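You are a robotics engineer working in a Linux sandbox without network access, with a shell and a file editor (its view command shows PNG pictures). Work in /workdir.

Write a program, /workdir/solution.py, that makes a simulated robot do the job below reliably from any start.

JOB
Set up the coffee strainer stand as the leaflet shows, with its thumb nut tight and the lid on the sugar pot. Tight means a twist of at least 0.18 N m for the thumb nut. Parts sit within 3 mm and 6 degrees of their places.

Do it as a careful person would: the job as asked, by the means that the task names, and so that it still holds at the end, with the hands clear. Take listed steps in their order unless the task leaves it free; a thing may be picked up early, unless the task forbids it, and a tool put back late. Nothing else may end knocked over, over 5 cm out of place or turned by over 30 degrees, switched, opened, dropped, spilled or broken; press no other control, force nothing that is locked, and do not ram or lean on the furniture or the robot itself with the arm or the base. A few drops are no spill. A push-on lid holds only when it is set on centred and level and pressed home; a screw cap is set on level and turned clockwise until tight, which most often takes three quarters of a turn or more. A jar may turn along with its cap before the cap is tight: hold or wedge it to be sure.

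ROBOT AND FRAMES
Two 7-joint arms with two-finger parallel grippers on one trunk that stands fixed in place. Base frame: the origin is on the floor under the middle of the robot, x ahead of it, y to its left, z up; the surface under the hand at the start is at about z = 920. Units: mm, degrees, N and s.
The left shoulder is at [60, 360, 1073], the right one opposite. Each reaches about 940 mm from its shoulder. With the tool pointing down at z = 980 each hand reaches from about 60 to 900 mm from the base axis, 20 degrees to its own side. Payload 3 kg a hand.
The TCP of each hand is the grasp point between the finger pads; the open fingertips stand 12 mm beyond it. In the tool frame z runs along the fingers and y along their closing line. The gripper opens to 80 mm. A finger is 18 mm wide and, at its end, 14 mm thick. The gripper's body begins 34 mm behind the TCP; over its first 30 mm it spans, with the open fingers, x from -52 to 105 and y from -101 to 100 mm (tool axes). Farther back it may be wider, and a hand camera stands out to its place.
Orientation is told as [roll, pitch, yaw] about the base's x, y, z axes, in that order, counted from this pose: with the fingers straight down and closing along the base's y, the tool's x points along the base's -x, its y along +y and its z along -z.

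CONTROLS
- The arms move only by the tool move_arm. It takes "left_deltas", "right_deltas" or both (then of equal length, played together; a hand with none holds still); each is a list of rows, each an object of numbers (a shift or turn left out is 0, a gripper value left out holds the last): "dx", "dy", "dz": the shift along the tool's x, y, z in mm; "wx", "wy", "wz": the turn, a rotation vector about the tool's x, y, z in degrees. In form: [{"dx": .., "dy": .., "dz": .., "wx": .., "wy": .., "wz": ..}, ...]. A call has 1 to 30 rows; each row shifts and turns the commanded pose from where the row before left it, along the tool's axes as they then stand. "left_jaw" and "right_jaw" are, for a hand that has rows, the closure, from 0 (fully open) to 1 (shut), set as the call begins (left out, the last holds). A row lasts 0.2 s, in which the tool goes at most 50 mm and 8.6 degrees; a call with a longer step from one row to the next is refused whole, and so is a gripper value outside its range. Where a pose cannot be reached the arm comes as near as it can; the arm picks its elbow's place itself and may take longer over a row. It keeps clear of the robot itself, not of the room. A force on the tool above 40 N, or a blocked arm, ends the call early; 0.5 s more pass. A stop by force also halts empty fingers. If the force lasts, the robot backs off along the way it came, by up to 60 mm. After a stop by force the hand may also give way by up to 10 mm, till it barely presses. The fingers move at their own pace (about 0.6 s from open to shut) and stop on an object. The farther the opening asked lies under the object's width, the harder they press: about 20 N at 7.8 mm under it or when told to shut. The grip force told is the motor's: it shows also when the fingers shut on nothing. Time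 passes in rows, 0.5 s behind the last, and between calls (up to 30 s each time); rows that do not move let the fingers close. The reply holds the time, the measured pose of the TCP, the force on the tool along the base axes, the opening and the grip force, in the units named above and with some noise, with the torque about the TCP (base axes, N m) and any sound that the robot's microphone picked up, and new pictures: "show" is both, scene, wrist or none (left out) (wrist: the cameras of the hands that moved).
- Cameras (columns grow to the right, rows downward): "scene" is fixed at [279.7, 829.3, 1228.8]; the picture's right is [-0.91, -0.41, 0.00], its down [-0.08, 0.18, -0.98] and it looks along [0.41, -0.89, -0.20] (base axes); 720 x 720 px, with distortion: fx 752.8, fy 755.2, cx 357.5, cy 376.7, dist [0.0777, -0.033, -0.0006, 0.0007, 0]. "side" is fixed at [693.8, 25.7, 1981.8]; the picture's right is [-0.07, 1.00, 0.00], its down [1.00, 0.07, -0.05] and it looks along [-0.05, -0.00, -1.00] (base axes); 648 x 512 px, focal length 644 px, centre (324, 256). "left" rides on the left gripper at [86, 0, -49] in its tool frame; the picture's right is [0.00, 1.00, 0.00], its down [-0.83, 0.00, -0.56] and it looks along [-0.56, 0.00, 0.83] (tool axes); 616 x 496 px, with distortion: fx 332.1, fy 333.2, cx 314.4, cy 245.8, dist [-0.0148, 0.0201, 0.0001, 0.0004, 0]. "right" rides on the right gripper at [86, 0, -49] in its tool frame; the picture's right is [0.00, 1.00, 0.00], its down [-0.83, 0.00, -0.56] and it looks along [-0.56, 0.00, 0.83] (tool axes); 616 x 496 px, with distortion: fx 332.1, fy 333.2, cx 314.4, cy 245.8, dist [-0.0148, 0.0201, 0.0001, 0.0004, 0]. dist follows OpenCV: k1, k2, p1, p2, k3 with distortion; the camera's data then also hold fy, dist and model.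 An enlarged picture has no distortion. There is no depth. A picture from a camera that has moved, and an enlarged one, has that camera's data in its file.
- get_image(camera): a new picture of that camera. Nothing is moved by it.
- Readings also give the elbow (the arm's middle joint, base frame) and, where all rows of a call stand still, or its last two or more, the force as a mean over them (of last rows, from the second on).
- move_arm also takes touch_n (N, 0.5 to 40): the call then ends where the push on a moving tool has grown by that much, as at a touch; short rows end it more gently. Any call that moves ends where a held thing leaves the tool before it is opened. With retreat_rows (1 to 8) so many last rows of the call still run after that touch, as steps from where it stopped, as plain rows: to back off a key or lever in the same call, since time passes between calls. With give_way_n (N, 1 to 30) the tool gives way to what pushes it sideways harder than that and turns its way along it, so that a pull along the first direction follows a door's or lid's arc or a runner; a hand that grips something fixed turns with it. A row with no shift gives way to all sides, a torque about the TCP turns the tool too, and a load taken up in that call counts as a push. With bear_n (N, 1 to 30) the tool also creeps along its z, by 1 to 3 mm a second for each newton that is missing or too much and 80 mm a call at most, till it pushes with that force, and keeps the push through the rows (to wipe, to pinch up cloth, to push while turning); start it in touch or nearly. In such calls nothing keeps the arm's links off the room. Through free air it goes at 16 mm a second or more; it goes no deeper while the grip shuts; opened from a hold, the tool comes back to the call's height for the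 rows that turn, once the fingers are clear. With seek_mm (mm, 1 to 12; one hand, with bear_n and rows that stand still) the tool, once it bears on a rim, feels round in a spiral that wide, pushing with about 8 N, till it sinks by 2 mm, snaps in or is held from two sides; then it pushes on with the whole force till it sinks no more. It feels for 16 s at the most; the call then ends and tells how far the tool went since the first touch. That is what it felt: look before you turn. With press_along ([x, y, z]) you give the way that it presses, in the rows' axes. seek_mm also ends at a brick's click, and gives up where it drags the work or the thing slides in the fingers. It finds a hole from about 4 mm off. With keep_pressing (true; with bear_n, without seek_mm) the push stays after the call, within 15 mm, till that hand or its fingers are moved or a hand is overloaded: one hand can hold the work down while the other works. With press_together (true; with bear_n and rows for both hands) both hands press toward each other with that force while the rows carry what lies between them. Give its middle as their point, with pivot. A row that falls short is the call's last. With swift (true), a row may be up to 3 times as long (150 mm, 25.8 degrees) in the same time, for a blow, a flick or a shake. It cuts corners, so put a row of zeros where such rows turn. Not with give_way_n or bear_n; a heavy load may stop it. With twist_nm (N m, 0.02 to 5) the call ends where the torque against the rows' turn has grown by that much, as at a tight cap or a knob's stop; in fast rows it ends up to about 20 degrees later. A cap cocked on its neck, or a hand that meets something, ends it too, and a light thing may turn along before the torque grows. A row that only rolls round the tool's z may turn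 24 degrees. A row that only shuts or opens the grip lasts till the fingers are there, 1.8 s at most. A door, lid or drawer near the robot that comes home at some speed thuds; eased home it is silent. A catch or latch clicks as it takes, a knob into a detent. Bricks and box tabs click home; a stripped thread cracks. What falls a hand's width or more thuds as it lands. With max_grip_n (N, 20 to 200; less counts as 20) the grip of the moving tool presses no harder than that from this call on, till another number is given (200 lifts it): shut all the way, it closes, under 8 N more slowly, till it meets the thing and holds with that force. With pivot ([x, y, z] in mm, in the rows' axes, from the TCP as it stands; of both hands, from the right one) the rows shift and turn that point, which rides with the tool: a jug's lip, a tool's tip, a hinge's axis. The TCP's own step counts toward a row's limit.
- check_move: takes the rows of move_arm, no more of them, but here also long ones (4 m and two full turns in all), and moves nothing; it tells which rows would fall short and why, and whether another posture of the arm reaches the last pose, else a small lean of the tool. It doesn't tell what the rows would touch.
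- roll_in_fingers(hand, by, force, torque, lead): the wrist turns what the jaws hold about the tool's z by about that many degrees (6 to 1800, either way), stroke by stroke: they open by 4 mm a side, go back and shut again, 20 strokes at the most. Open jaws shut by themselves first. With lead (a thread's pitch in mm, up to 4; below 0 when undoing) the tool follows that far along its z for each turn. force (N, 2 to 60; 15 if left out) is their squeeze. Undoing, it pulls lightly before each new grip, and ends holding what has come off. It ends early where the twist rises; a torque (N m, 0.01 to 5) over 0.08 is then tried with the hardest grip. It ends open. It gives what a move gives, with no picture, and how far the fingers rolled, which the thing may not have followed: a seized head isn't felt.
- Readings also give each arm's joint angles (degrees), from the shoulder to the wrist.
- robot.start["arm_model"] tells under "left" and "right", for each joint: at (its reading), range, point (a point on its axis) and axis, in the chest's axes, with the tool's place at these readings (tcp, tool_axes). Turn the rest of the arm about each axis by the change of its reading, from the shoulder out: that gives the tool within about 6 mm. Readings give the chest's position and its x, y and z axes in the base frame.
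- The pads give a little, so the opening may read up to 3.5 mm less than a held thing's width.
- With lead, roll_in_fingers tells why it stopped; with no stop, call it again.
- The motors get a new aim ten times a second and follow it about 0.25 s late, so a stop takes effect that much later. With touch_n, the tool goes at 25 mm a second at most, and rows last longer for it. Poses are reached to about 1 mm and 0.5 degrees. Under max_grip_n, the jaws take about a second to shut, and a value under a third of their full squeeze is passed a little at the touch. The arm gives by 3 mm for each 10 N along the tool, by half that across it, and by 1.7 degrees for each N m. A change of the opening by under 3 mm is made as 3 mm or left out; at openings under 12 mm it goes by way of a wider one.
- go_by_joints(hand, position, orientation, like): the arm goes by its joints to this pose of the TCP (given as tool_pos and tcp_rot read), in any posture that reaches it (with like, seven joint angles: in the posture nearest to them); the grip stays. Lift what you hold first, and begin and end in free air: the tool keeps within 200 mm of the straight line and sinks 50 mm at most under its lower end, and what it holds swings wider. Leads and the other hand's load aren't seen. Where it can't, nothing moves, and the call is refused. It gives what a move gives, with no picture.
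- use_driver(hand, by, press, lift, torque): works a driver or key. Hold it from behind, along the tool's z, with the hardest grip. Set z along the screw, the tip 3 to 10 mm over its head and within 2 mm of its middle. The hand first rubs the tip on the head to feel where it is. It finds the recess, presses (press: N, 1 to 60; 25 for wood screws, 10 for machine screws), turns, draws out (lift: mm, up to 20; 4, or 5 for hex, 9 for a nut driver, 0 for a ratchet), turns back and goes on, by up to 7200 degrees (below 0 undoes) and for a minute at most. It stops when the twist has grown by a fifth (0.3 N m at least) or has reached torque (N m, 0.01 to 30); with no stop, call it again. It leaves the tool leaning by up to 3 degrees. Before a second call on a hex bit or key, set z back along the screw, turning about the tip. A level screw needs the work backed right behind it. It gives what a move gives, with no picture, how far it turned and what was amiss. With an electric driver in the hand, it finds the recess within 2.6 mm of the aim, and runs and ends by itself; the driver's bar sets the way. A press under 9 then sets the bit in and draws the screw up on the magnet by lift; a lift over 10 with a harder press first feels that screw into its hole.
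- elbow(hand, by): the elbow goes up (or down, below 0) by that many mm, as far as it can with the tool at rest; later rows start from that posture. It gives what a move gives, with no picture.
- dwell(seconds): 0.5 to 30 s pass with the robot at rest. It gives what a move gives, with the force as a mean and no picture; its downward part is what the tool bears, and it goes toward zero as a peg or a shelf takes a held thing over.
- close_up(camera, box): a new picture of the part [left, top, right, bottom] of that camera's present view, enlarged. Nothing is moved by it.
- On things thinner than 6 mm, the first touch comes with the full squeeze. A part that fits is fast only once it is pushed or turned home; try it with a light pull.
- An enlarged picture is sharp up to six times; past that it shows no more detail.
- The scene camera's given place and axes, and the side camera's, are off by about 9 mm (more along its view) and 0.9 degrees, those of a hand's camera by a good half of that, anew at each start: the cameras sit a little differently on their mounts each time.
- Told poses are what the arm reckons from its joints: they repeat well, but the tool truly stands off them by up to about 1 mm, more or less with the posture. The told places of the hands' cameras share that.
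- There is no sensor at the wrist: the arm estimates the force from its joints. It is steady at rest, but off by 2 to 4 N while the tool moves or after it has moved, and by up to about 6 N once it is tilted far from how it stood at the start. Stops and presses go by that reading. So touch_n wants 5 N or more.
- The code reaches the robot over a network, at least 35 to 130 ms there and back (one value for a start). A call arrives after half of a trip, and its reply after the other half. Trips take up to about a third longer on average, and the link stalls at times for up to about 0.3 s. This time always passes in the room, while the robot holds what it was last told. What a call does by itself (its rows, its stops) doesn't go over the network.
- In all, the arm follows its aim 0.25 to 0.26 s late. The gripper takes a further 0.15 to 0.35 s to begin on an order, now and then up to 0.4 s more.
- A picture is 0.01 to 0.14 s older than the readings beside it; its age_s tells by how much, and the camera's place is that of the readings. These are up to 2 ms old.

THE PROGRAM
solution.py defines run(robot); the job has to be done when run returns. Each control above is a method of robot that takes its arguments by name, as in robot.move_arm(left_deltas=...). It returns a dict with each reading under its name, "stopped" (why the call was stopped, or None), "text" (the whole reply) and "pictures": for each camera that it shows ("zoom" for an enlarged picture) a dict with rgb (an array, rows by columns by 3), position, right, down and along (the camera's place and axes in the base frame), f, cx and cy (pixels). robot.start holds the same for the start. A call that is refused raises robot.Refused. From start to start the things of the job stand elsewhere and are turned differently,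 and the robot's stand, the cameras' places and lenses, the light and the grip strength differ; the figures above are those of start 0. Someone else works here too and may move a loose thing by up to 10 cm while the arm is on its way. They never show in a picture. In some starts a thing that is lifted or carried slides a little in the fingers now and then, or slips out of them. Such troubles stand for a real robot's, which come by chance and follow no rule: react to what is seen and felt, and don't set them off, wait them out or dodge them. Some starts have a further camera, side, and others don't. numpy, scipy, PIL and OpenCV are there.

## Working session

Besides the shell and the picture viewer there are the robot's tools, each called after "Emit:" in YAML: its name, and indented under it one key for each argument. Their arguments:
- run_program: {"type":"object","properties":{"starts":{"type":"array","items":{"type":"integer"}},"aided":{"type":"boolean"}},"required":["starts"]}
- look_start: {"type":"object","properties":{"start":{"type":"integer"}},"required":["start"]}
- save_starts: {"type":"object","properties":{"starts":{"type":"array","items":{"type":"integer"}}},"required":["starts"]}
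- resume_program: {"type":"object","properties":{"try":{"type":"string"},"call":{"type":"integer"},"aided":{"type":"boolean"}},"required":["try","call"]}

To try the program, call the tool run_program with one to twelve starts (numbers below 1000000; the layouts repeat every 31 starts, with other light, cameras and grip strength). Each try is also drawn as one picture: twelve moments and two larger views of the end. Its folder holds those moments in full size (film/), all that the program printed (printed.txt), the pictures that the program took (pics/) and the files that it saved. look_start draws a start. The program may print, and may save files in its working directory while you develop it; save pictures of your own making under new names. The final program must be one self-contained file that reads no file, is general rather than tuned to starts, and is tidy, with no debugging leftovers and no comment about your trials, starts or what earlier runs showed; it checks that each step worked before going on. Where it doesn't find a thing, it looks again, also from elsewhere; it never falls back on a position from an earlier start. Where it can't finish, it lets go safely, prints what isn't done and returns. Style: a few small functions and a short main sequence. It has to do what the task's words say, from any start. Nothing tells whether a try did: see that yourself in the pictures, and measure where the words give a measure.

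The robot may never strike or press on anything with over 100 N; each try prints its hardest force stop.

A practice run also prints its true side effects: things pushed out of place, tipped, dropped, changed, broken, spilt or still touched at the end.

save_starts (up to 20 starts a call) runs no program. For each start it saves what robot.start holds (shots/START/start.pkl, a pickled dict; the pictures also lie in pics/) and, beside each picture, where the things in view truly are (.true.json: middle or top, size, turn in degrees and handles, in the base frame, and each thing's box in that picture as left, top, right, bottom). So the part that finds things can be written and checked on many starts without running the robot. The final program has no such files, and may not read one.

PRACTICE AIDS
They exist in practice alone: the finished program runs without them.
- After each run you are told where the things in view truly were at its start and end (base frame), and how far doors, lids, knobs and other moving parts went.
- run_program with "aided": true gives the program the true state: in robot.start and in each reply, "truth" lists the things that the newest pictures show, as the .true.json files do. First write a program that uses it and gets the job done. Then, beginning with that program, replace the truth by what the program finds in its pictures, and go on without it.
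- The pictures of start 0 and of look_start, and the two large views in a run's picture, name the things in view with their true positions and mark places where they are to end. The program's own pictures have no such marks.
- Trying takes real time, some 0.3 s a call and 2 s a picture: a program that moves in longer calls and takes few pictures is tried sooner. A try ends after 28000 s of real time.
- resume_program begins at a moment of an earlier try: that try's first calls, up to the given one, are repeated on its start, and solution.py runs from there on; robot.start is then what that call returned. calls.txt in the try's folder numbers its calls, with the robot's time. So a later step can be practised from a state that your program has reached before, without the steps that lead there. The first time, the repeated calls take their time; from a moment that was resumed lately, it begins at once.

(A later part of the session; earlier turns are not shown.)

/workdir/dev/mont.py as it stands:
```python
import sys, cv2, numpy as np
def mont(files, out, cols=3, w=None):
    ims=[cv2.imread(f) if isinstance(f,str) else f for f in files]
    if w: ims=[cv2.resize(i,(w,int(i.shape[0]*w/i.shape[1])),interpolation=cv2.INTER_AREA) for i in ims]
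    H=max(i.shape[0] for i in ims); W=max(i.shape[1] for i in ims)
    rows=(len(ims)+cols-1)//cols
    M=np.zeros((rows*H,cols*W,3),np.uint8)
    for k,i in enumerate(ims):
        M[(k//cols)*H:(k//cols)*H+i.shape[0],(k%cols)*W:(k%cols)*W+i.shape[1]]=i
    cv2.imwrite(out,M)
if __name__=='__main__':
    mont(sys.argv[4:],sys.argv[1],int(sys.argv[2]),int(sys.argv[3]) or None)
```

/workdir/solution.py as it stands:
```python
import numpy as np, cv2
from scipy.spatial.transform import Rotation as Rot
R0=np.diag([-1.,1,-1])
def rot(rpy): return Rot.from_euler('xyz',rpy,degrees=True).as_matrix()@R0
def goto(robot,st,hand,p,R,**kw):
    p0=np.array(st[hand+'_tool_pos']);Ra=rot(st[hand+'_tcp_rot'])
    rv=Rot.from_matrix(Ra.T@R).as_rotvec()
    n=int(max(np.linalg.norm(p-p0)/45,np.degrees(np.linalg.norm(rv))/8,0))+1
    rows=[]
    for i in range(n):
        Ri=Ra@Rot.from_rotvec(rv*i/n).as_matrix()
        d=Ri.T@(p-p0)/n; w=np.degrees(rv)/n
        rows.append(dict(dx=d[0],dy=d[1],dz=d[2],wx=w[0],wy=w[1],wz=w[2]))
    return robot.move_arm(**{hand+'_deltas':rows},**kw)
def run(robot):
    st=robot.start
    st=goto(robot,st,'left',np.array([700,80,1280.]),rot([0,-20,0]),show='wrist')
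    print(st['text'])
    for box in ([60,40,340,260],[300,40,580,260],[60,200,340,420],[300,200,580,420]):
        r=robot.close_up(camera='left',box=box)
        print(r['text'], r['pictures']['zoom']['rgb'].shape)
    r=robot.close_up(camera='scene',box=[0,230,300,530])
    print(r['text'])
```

View /workdir/dev/m.png

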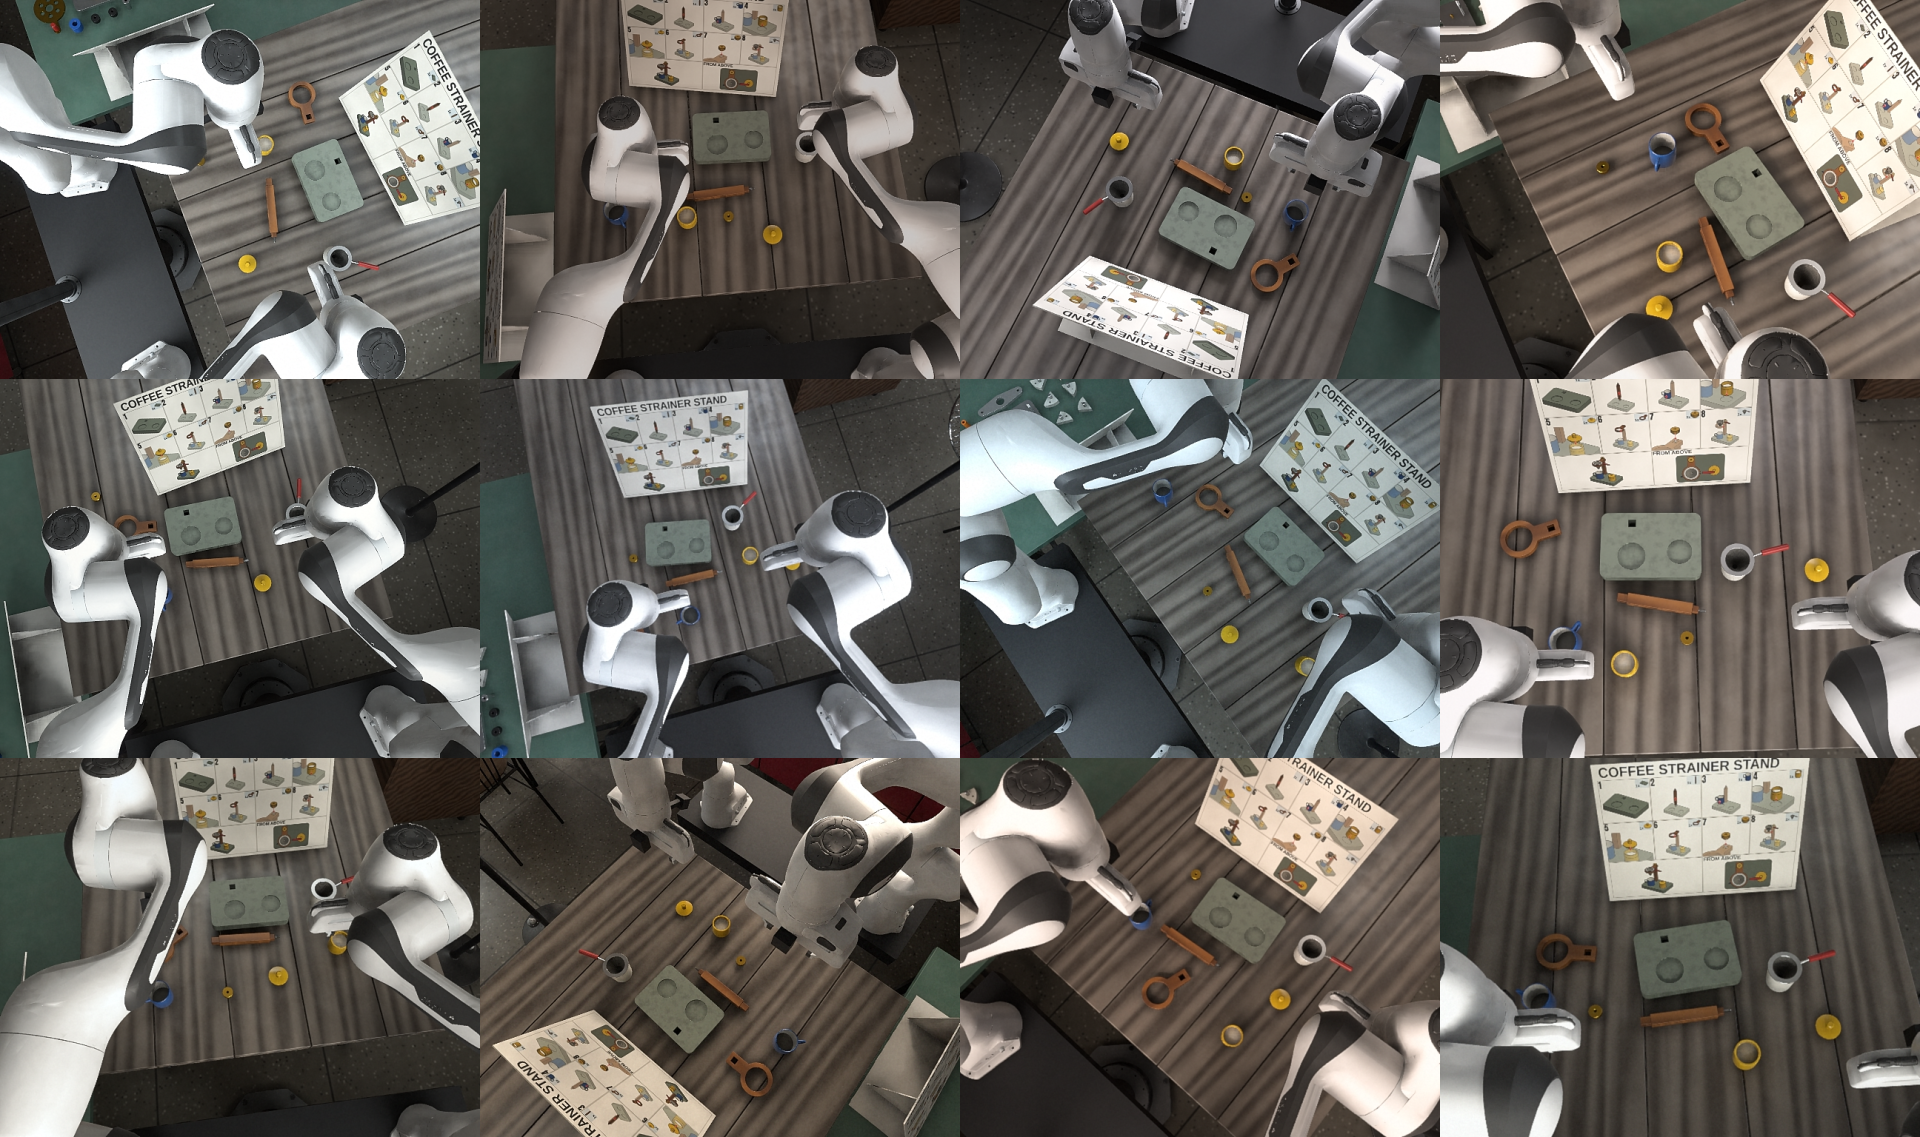

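```bash
cd /workdir; ls -R runs/003_start0; python3 - <<'E'
import cv2,glob,sys
sys.path.insert(0,'dev')
from mont import mont
fs=sorted(glob.glob('runs/003_start0/pics/*.png'))
print(fs)
ims=[cv2.imread(f) for f in fs if 'zoom' in f or 'left' in f]
mont([cv2.rotate(i,cv2.ROTATE_180) for i in ims],'dev/m.png',3)
E
```

```text
runs/003_start0:
calls.txt
film
film.png
pics
printed.txt
solution.py

runs/003_start0/film:
00_0s.png
01_0s.png
02_0s.png
03_0s.png
04_0s.png
05_0s.png
06_3s.png
07_3s.png
08_3s.png
09_3s.png
10_3s.png
11_3s.png

runs/003_start0/pics:
000_left.json
000_left.png
000_right.json
000_right.png
000_scene.json
000_scene.png
000_side.json
000_side.png
001_left.json
001_left.png
002_zoom.json
002_zoom.png
003_zoom.json
003_zoom.png
004_zoom.json
004_zoom.png
005_zoom.json
005_zoom.png
006_zoom.json
006_zoom.png
['runs/003_start0/pics/000_left.png', 'runs/003_start0/pics/000_right.png', 'runs/003_start0/pics/000_scene.png', 'runs/003_start0/pics/000_side.png', 'runs/003_start0/pics/001_left.png', 'runs/003_start0/pics/002_zoom.png', 'runs/003_start0/pics/003_zoom.png', 'runs/003_start0/pics/004_zoom.png', 'runs/003_start0/pics/005_zoom.png', 'runs/003_start0/pics/006_zoom.png']
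```

View /workdir/dev/m.png

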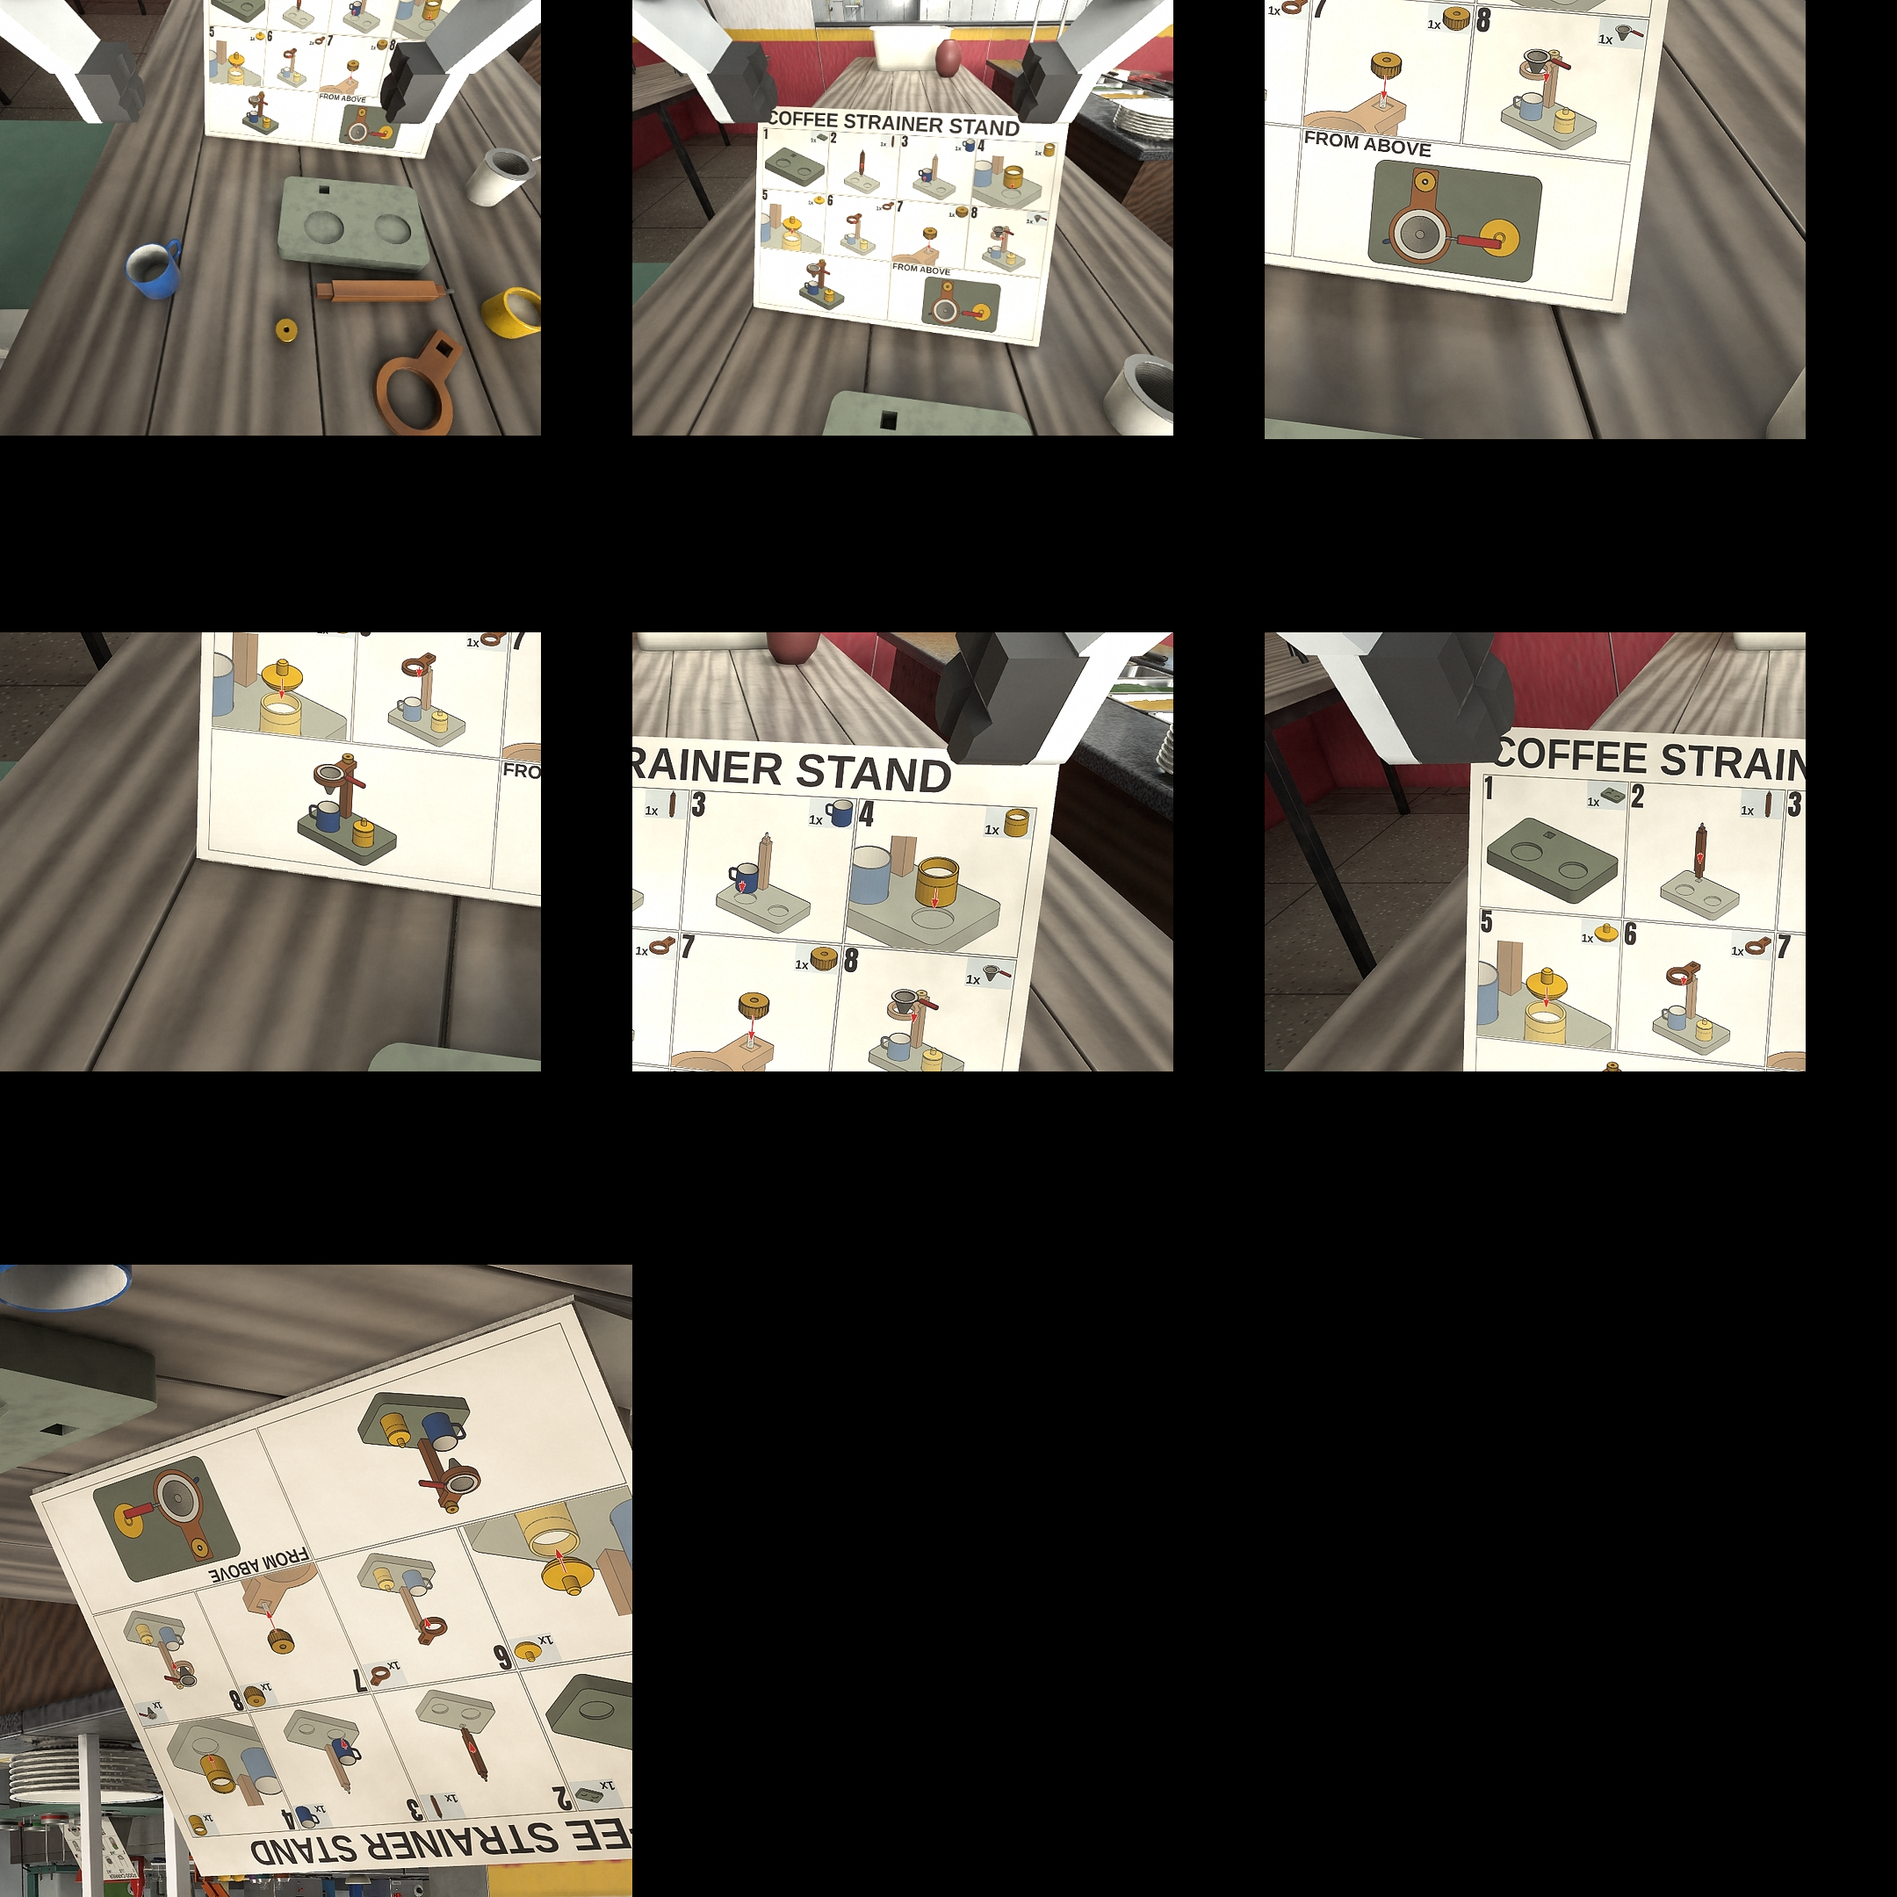

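```bash
cd /workdir; cat runs/003_start0/calls.txt; cat runs/003_start0/pics/002_zoom.json; cat > dev/base.py <<'E'
import numpy as np, cv2, time, os, pickle
from scipy.spatial.transform import Rotation as Rot
R0=np.diag([-1.,1,-1])
def rot(rpy): return Rot.from_euler('xyz',rpy,degrees=True).as_matrix()@R0
def Rz(a): return Rot.from_euler('z',a,degrees=True).as_matrix()
def Ry(a): return Rot.from_euler('y',a,degrees=True).as_matrix()
def Rx(a): return Rot.from_euler('x',a,degrees=True).as_matrix()
class B:
    def __init__(s,robot): s.r=robot; s.st=robot.start
    def pose(s,h): return np.array(s.st[h+'_tool_pos']),rot(s.st[h+'_tcp_rot'])
    def rows(s,h,p,R,step=45,ang=8):
        p0,Ra=s.pose(h); p=np.array(p,float)
        rv=Rot.from_matrix(Ra.T@R).as_rotvec()
        n=int(max(np.linalg.norm(p-p0)/step,np.degrees(np.linalg.norm(rv))/ang,0))+1
        rows=[]
        for i in range(n):
            Ri=Ra@Rot.from_rotvec(rv*i/n).as_matrix()
            d=Ri.T@(p-p0)/n; w=np.degrees(rv)/n
            rows.append(dict(dx=d[0],dy=d[1],dz=d[2],wx=w[0],wy=w[1],wz=w[2]))
        return rows
    def go(s,h,p,R=None,step=45,ang=8,jaw=None,**kw):
        if R is None: R=s.pose(h)[1]
        if jaw is not None: kw[h+'_jaw']=jaw
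        s.st=s.r.move_arm(**{h+'_deltas':s.rows(h,p,R,step,ang)},**kw)
        s.say(h,'go %s'%np.round(p,1))
        return s.st
    def say(s,h,t=''):
        st=s.st
        print(t,'->',h,st[h+'_tool_pos'],st[h+'_tcp_rot'],'F',st[h+'_wrist_force'],'T',st[h+'_wrist_torque'],'gap',st[h+'_finger_gap'],st[h+'_finger_force'],'q',st[h+'_joint angles'],'t',st['time_s'],st['stopped'] or '')
    def cam_at(s,h,target,dist,yaw,elev):
        # camera looks at target from dist, azimuth yaw, elev = angle of view below horizontal
        R=Rz(yaw)@Ry(elev-55.8)@R0
        along=R@np.array([-.562,0,.827])
        p=np.array(target)-dist*along-R@np.array([86,0,-49.])
        return p,R
E
cat > dev/e1.py <<'E'
def run(robot):
    b=B(robot)
    print(os.getcwd(), os.path.exists('/workdir/dev/base.py'))
    b.go('right',[500,-350,1250])
    b.go('left',[720,60,1230],rot([0,-5,0]),show='wrist')
    robot.close_up(camera='left',box=[130,110,260,215])
    for yaw,el,d in ((0,85,260),(-50,70,260),(50,70,260),(-90,85,260),(0,55,260),(-90,55,260)):
        p,R=b.cam_at('left',[660,50,940],d,yaw,el)
        b.go('left',p,R,show='wrist')
E
cat dev/base.py dev/e1.py > solution.py
```

```text
1 2.4 s move_arm
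2 2.5 s close_up
3 2.5 s close_up
4 2.6 s close_up
5 2.7 s close_up
6 2.8 s close_up
{"position": [602.1, 80.4, 1297.0], "right": [0.0007, 1.0, 0.0044], "down": [0.5867, -0.004, 0.8098], "along": [0.8098, 0.002, -0.5867], "f": 728.7, "cx": 559.6, "cy": 460.2, "age_s": 0.016}
```

Emit:
run_program:
  starts: [0]

```text
start 0: the program ran to its end; ended at 16 s after 9 calls; force stops 0; side effects: none; picture: runs/004_start0/film.png
truly, at the start (base frame, mm): soapstone base middle [678.0, 56.0, 934.0], turned -97.0 degrees; square post middle [568.0, 24.0, 931.0], turned 90.0 degrees; enamel mug middle [595.0, 323.0, 949.0], turned -33.0 degrees; sugar pot middle [536.0, -123.0, 943.0], turned -123.0 degrees; sugar pot lid middle [594.0, -292.0, 934.0], turned -23.0 degrees; ring arm middle [464.0, 3.0, 927.0], turned -136.0 degrees; coffee strainer middle [750.0, -218.0, 970.0], turned -81.0 degrees; thumb nut middle [517.0, 157.0, 928.0], turned -8.0 degrees; drip beaker middle [745.0, -184.0, 955.0], turned -121.0 degrees
truly, at the end (base frame, mm): soapstone base middle [678.0, 56.0, 934.0], turned -97.0 degrees; square post middle [568.0, 24.0, 931.0], turned 90.0 degrees; enamel mug middle [595.0, 323.0, 949.0], turned -33.0 degrees; sugar pot middle [536.0, -123.0, 943.0], turned -123.0 degrees; sugar pot lid middle [594.0, -292.0, 934.0], turned -23.0 degrees; ring arm middle [464.0, 3.0, 927.0], turned -136.0 degrees; coffee strainer middle [750.0, -218.0, 970.0], turned -81.0 degrees; thumb nut middle [517.0, 157.0, 928.0], turned -8.0 degrees; coffee stand leaflet middle [953.0, 82.0, 1053.0], turned -99.0 degrees; drip beaker middle [745.0, -184.0, 955.0], turned -121.0 degrees
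/workdir/runs/004_start0 True
go [ 500 -350 1250] -> right [500.1, -350.5, 1249.5] [0.1, -0.1, 0.1] F [0.6, -0.8, -0.1] T [0.12, 0.0, -0.07] gap 80.0 0.2 q [2.5, -21.0, -1.1, 114.6, -0.2, 86.4, 1.4] t 1.4 
go [ 720   60 1230] -> left [719.2, 60.7, 1231.7] [-0.1, -5.1, 0.1] F [1.5, 0.2, -0.3] T [0.16, 0.19, -0.32] gap 80.0 0.0 q [20.7, 39.1, 9.9, 38.8, -8.6, 97.9, 26.7] t 3.3 
go [ 688.5   50.  1114.3] -> left [715.5, 58.8, 1215.9] [0.1, -1.2, 0.2] F [2.0, 0.1, 1.4] T [0.13, 0.21, -0.2] gap 80.0 0.0 q [22.0, 46.2, 8.9, 27.5, -7.3, 105.6, 26.3] t 4.4 
go [ 648.7   63.4 1115.7] -> left [648.5, 64.2, 1116.1] [-0.2, 13.9, -50.5] F [0.2, -0.7, 1.7] T [-0.17, 0.01, 0.08] gap 80.0 0.0 q [20.5, 29.9, 11.4, 68.2, -10.1, 95.6, -19.2] t 6.4 
go [ 648.7   36.6 1115.7] -> left [648.9, 36.1, 1115.4] [0.5, 14.2, 50.3] F [0.2, -0.7, 0.1] T [-0.02, -0.02, -0.1] gap 80.0 0.0 q [23.8, 24.1, 1.4, 78.6, 13.1, 81.6, 73.0] t 9.6 
go [ 660.    21.5 1114.3] -> left [652.8, 29.9, 1115.5] [5.5, 19.7, -6.9] F [-0.9, -0.4, 1.2] T [-0.2, -0.18, -0.08] gap 80.0 0.0 q [26.7, 52.9, 5.5, 28.1, -1.8, 119.4, 22.3] t 11.7 
go [ 597.6   50.  1105.2] -> left [597.1, 50.4, 1104.4] [0.1, -0.6, 0.3] F [1.2, -0.5, 0.3] T [0.17, 0.12, -0.18] gap 80.0 0.1 q [24.4, 11.1, 6.1, 99.3, -1.7, 69.2, 31.3] t 13.3 
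go [ 660.   112.4 1105.2] -> left [659.9, 111.6, 1105.4] [-0.2, -0.9, -90.1] F [1.4, -1.4, 1.0] T [0.11, 0.0, -0.25] gap 80.0 0.1 q [12.4, 17.0, 11.4, 91.2, -2.6, 71.9, -66.0] t 16.3
```

```bash
cd /workdir; ls runs/004_start0/pics/*.png; python3 - <<'E'
import cv2,glob,sys
sys.path.insert(0,'dev')
from mont import mont
fs=sorted(glob.glob('runs/004_start0/pics/00[1-9]*.png'))
ims=[cv2.imread(f) for f in fs]
mont([cv2.rotate(ims[k],cv2.ROTATE_180) for k in (1,3,4,7)],'dev/m.png',2)
E
```

```text
runs/004_start0/pics/000_left.png
runs/004_start0/pics/000_right.png
runs/004_start0/pics/000_scene.png
runs/004_start0/pics/000_side.png
runs/004_start0/pics/002_left.png
runs/004_start0/pics/003_zoom.png
runs/004_start0/pics/004_left.png
runs/004_start0/pics/005_left.png
runs/004_start0/pics/007_left.png
runs/004_start0/pics/008_left.png
runs/004_start0/pics/010_left.png
runs/004_start0/pics/011_left.pngTraceback (most recent call last):
  File "<stdin>", line 6, in <module>
IndexError: list index out of range
```

View /workdir/dev/m.png

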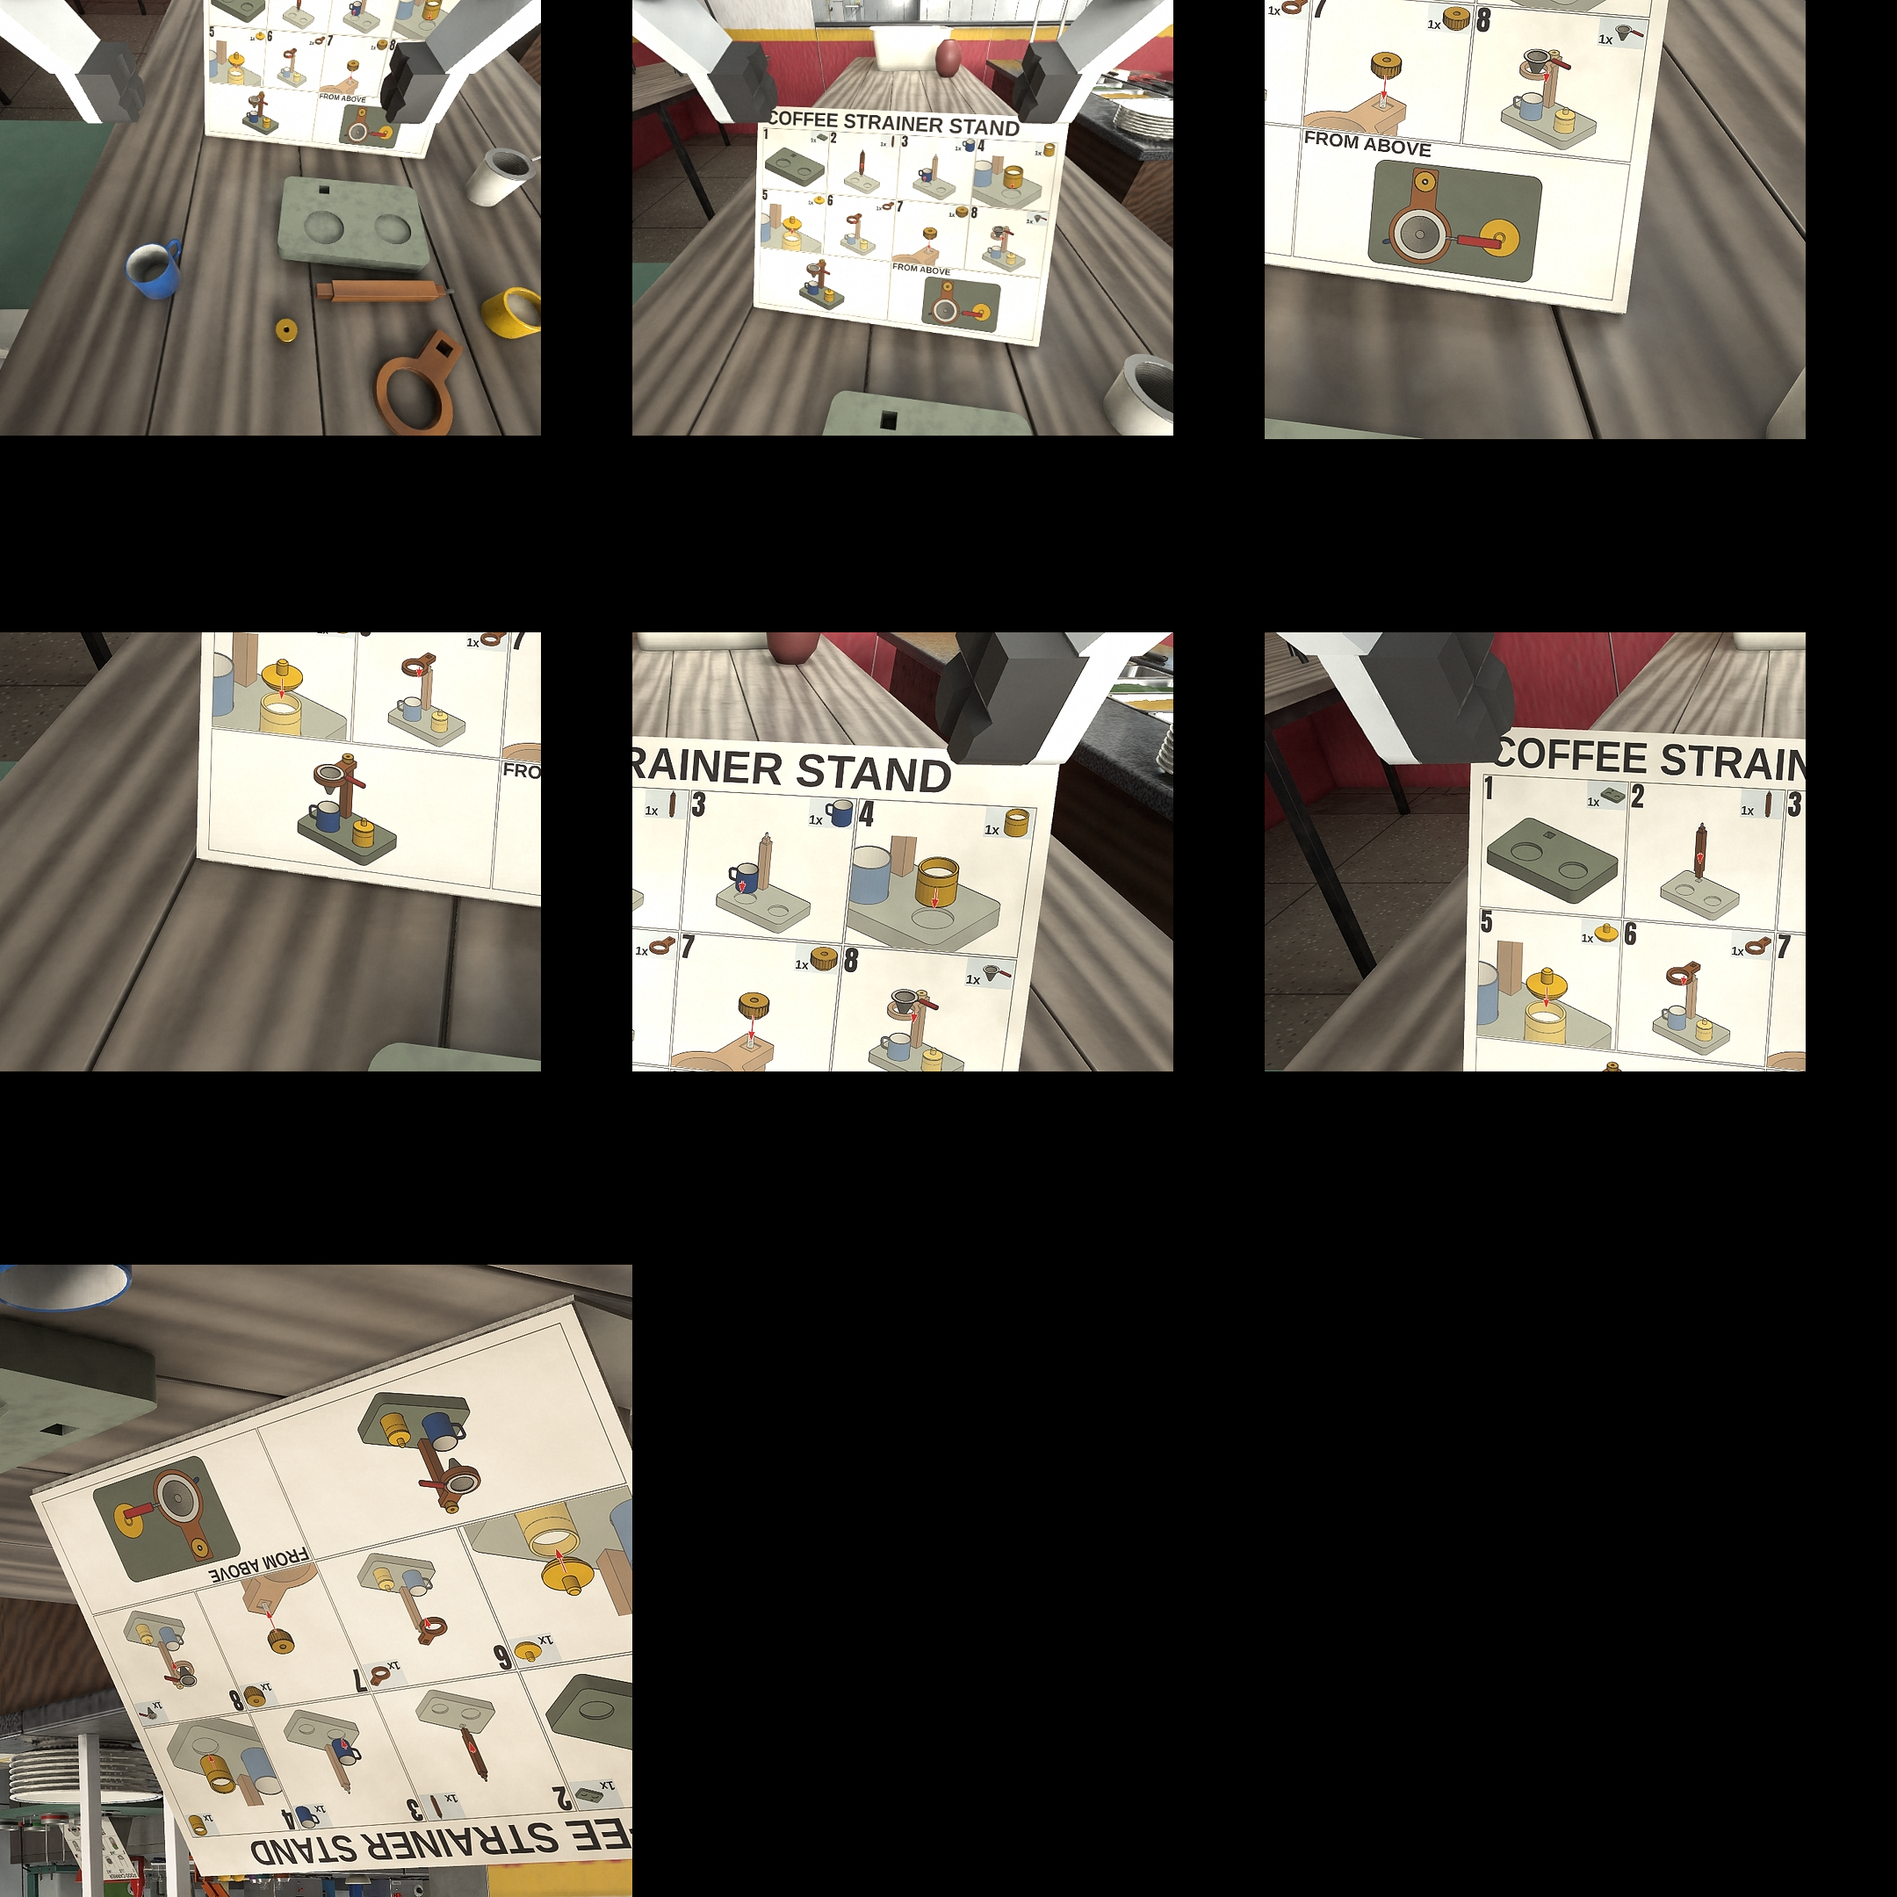

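```bash
cd /workdir; rm dev/m.png; python3 - <<'E'
import cv2,glob,sys
sys.path.insert(0,'dev')
from mont import mont
ims=[cv2.imread('runs/004_start0/pics/'+f+'.png') for f in ('003_zoom','005_left','007_left','011_left')]
mont([cv2.rotate(i,cv2.ROTATE_180) for i in ims],'dev/m.png',2)
E
```

```text
(no output)
```

View /workdir/dev/m.png

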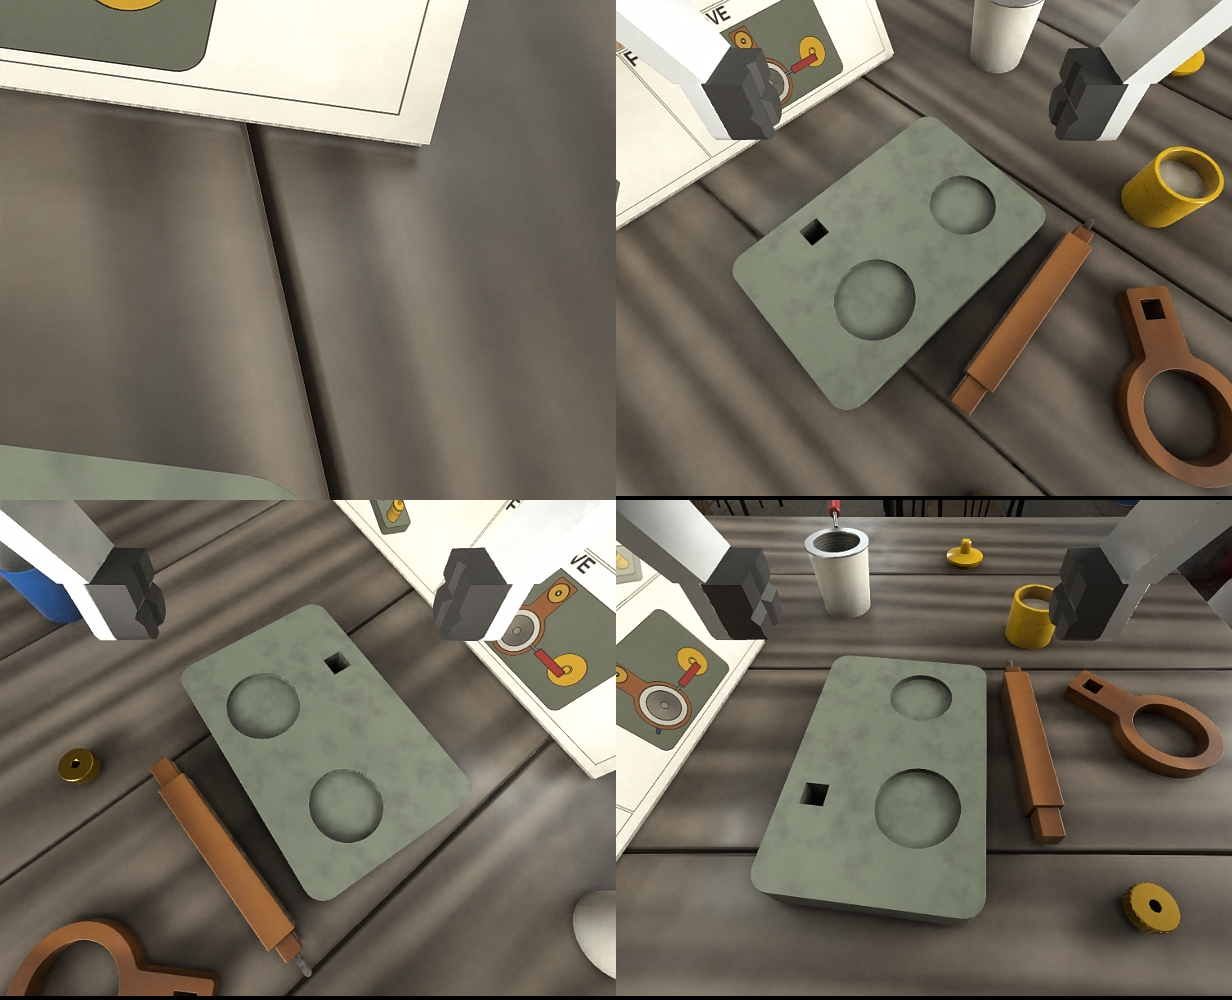

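```bash
cd /workdir; cat >> dev/base.py <<'E'
def proj(c,P):
    d=np.atleast_2d(P)-c['position']; x=d@c['right']/(d@c['along']); y=d@c['down']/(d@c['along'])
    return np.stack([c['cx']+c['f']*x,c['cy']+c.get('fy',c['f'])*y],-1)
def zoom(b,h,P,size,name):
    c=b.st['pictures'][h]; u=proj(c,np.array(P,float))[0]; d=(np.array(P)-c['position'])@c['along']
    w=max(size*c['f']/d/2,52); hh=w*496/616
    x=np.clip(u[0],w,616-w); y=np.clip(u[1],hh,496-hh)
    r=b.r.close_up(camera=h,box=[int(x-w),int(y-hh),int(x+w),int(y+hh)])
    z=r['pictures']['zoom']; 
    rec=dict(z,hand=h,tool=(r.get(h+'_tool_pos',b.st[h+'_tool_pos']),r.get(h+'_tcp_rot',b.st[h+'_tcp_rot'])),wide=c)
    pickle.dump(rec,open(name+'.pkl','wb'))
    return r
E
cat > dev/e2.py <<'E'
def run(robot):
    b=B(robot)
    b.go('right',[500,-400,1250])
    k=0
    def view(h,P,d,yaw,el,items):
        nonlocal k
        p,R=b.cam_at(h,P,d,yaw,el)
        b.go(h,p,R,show='wrist')
        for n,Q,s in items:
            zoom(b,h,Q,s,f'z{k:02d}_{n}'); k+=1
    base=('base',[678,56,948],280); hole=('hole',[727,92,948],60)
    postA=('postA',[568,100,931],70); postB=('postB',[568,-50,931],70)
    view('left',[880,20,960],200,-5,45,[('leaf',[878,-15,965],170)])
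    view('left',[650,50,940],230,-20,70,[base,hole,postA,postB])
    view('left',[650,50,940],230,60,60,[base,hole])
    view('left',[650,50,940],230,-100,60,[base,hole])
    view('left',[650,50,940],250,0,40,[base,postA,postB])
    view('left',[568,100,931],170,0,85,[postA])
    view('left',[568,-50,931],170,0,85,[postB])
    view('left',[470,0,931],190,-20,85,[('ring',[464,3,934],190)])
    view('left',[470,0,931],200,-60,45,[('ring',[464,3,934],190)])
    view('left',[517,157,931],170,0,85,[('nut',[517,157,930],50)])
    view('left',[517,157,931],170,0,35,[('nut',[517,157,930],50)])
    view('left',[595,323,950],200,0,85,[('mug',[595,323,950],120)])
    view('left',[595,323,950],200,40,35,[('mug',[595,323,950],120)])
    b.go('left',[500,400,1250],rot([0,0,0]))
    view('right',[650,20,940],250,30,55,[base,hole])
    view('right',[620,20,940],250,-30,55,[base,hole])
    view('right',[620,20,940],250,100,55,[base,hole])
    view('right',[536,-123,950],190,0,85,[('pot',[536,-123,945],90)])
    view('right',[536,-123,950],190,0,35,[('pot',[536,-123,945],90)])
    view('right',[594,-292,935],190,0,85,[('lid',[594,-292,935],80)])
    view('right',[594,-292,935],200,0,25,[('lid',[594,-292,935],80)])
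    view('right',[750,-218,990],190,0,70,[('str',[750,-218,990],180)])
    view('right',[750,-218,990],220,10,25,[('str',[750,-218,980],180)])
E
cat dev/base.py dev/e2.py > solution.py
```

```text
(no output)
```

Emit:
run_program:
  starts: [0]

```text
start 0: the program ran to its end; ended at 65 s after 56 calls; force stops 0; side effects: none; picture: runs/005_start0/film.png
truly, at the start (base frame, mm): soapstone base middle [678.0, 56.0, 934.0], turned -97.0 degrees; square post middle [568.0, 24.0, 931.0], turned 90.0 degrees; enamel mug middle [595.0, 323.0, 949.0], turned -33.0 degrees; sugar pot middle [536.0, -123.0, 943.0], turned -123.0 degrees; sugar pot lid middle [594.0, -292.0, 934.0], turned -23.0 degrees; ring arm middle [464.0, 3.0, 927.0], turned -136.0 degrees; coffee strainer middle [750.0, -218.0, 970.0], turned -81.0 degrees; thumb nut middle [517.0, 157.0, 928.0], turned -8.0 degrees; drip beaker middle [745.0, -184.0, 955.0], turned -121.0 degrees
truly, at the end (base frame, mm): soapstone base middle [678.0, 56.0, 934.0], turned -97.0 degrees; square post middle [568.0, 24.0, 931.0], turned 90.0 degrees; enamel mug middle [595.0, 323.0, 949.0], turned -33.0 degrees; sugar pot middle [536.0, -123.0, 943.0], turned -123.0 degrees; sugar pot lid middle [594.0, -292.0, 934.0], turned -23.0 degrees; ring arm middle [464.0, 3.0, 927.0], turned -136.0 degrees; coffee strainer middle [750.0, -218.0, 970.0], turned -81.0 degrees; thumb nut middle [517.0, 157.0, 928.0], turned -8.0 degrees; drip beaker middle [745.0, -184.0, 955.0], turned -121.0 degrees; coffee stand leaflet middle [953.0, 82.0, 1053.0], turned -99.0 degrees
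-0.1, 29.2, 0.0] F [0.5, -2.4, 0.7] T [0.0, -0.14, -0.2] gap 80.0 0.0 q [10.7, 17.6, 9.1, 101.4, 7.0, 88.8, 18.2] t 28.4 
go [ 475.6  157.  1013.2] -> left [475.6, 157.1, 1013.0] [0.2, -20.7, -0.2] F [0.9, -0.5, 0.8] T [0.23, 0.1, -0.06] gap 80.0 0.1 q [11.4, -17.5, 16.3, 152.5, -10.8, 26.4, 36.5] t 30.6 
go [ 628.7  323.  1064.5] -> left [628.8, 322.9, 1065.0] [-0.6, 29.1, -0.5] F [1.1, -2.3, 0.1] T [-0.02, -0.06, -0.32] gap 80.0 0.0 q [4.0, 23.8, -1.2, 84.2, 2.2, 101.0, 2.2] t 32.7 
go [ 544.4  280.6 1049.4] -> left [544.4, 281.9, 1048.2] [0.5, -21.2, 40.1] F [2.1, -0.6, 1.3] T [0.02, 0.27, 0.07] gap 80.0 0.1 q [7.5, -13.2, 5.4, 140.7, -24.0, 42.3, 69.5] t 35.7 
go [ 500  400 1250] -> left [500.4, 400.2, 1249.3] [-0.2, 0.1, -0.2] F [2.0, -0.3, -0.3] T [0.17, 0.07, -0.37] gap 80.0 0.1 q [12.7, -21.4, -14.5, 114.1, -5.1, 86.8, -0.7] t 37.6 
go [ 600.9   -8.3 1097. ] -> right [600.4, -9.5, 1097.4] [-0.2, -0.8, 30.0] F [0.5, 0.3, 2.7] T [0.03, 0.05, 0.03] gap 80.0 0.0 q [19.3, 16.0, 15.6, 94.2, -4.8, 69.6, 6.0] t 40.9 
go [ 570.9   48.3 1097. ] -> right [571.2, 49.5, 1097.3] [-0.1, -0.8, -29.8] F [-1.9, -0.5, 1.7] T [0.19, -0.13, 0.01] gap 80.0 0.1 q [29.2, 18.2, 11.3, 90.6, -4.5, 71.3, 71.2] t 44.0 
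go [ 629.8  -35.8 1097. ] -> right [629.4, -36.2, 1096.4] [0.0, -0.9, 99.7] F [0.8, 0.9, 1.4] T [0.09, -0.05, 0.24] gap 80.0 0.0 q [10.2, 19.2, 22.5, 90.8, -6.8, 71.2, -65.9] t 48.1 
go [ 570.6 -123.  1054.5] -> right [570.9, -123.4, 1053.6] [0.5, 29.1, 0.2] F [-1.0, -1.3, 2.8] T [0.04, -0.24, 0.23] gap 80.0 0.0 q [13.1, 21.0, 9.2, 90.9, 7.9, 95.3, 21.3] t 51.5 
go [ 478.2 -123.  1043.7] -> right [477.5, -122.8, 1044.2] [0.1, -21.1, 0.0] F [-2.3, 0.4, 3.3] T [-0.01, -0.04, -0.11] gap 80.0 0.1 q [15.2, -17.6, 16.2, 147.3, -11.3, 32.0, 40.2] t 53.5 
go [ 628.6 -292.  1039.5] -> right [628.9, -291.2, 1038.7] [-0.3, 29.6, 0.1] F [-2.0, -1.7, 1.4] T [0.07, -0.3, 0.19] gap 80.0 0.0 q [6.3, 25.4, -0.4, 85.6, 2.7, 98.5, 5.3] t 56.5 
go [ 511.7 -292.  1021.5] -> right [512.2, -291.7, 1021.1] [0.1, -30.7, -0.2] F [-1.2, 0.6, 2.6] T [-0.1, 0.1, -0.16] gap 80.0 0.1 q [2.3, -20.3, 5.5, 160.2, -12.6, 9.9, 19.9] t 59.6 
go [ 756.4 -218.  1099.9] -> right [756.0, -218.4, 1100.9] [0.1, 13.8, 0.2] F [-1.0, -0.8, 1.2] T [0.15, -0.22, 0.07] gap 80.0 0.1 q [9.4, 51.2, 3.4, 33.8, 0.2, 108.5, 11.7] t 62.4 
go [ 651.1 -235.4 1084.9] -> right [650.8, -235.8, 1085.3] [0.1, -30.7, 9.6] F [0.3, 0.0, 0.5] T [0.14, 0.19, -0.04] gap 80.0 0.1 q [7.9, -2.3, 4.0, 130.6, -2.5, 20.9, 4.3] t 64.5
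```

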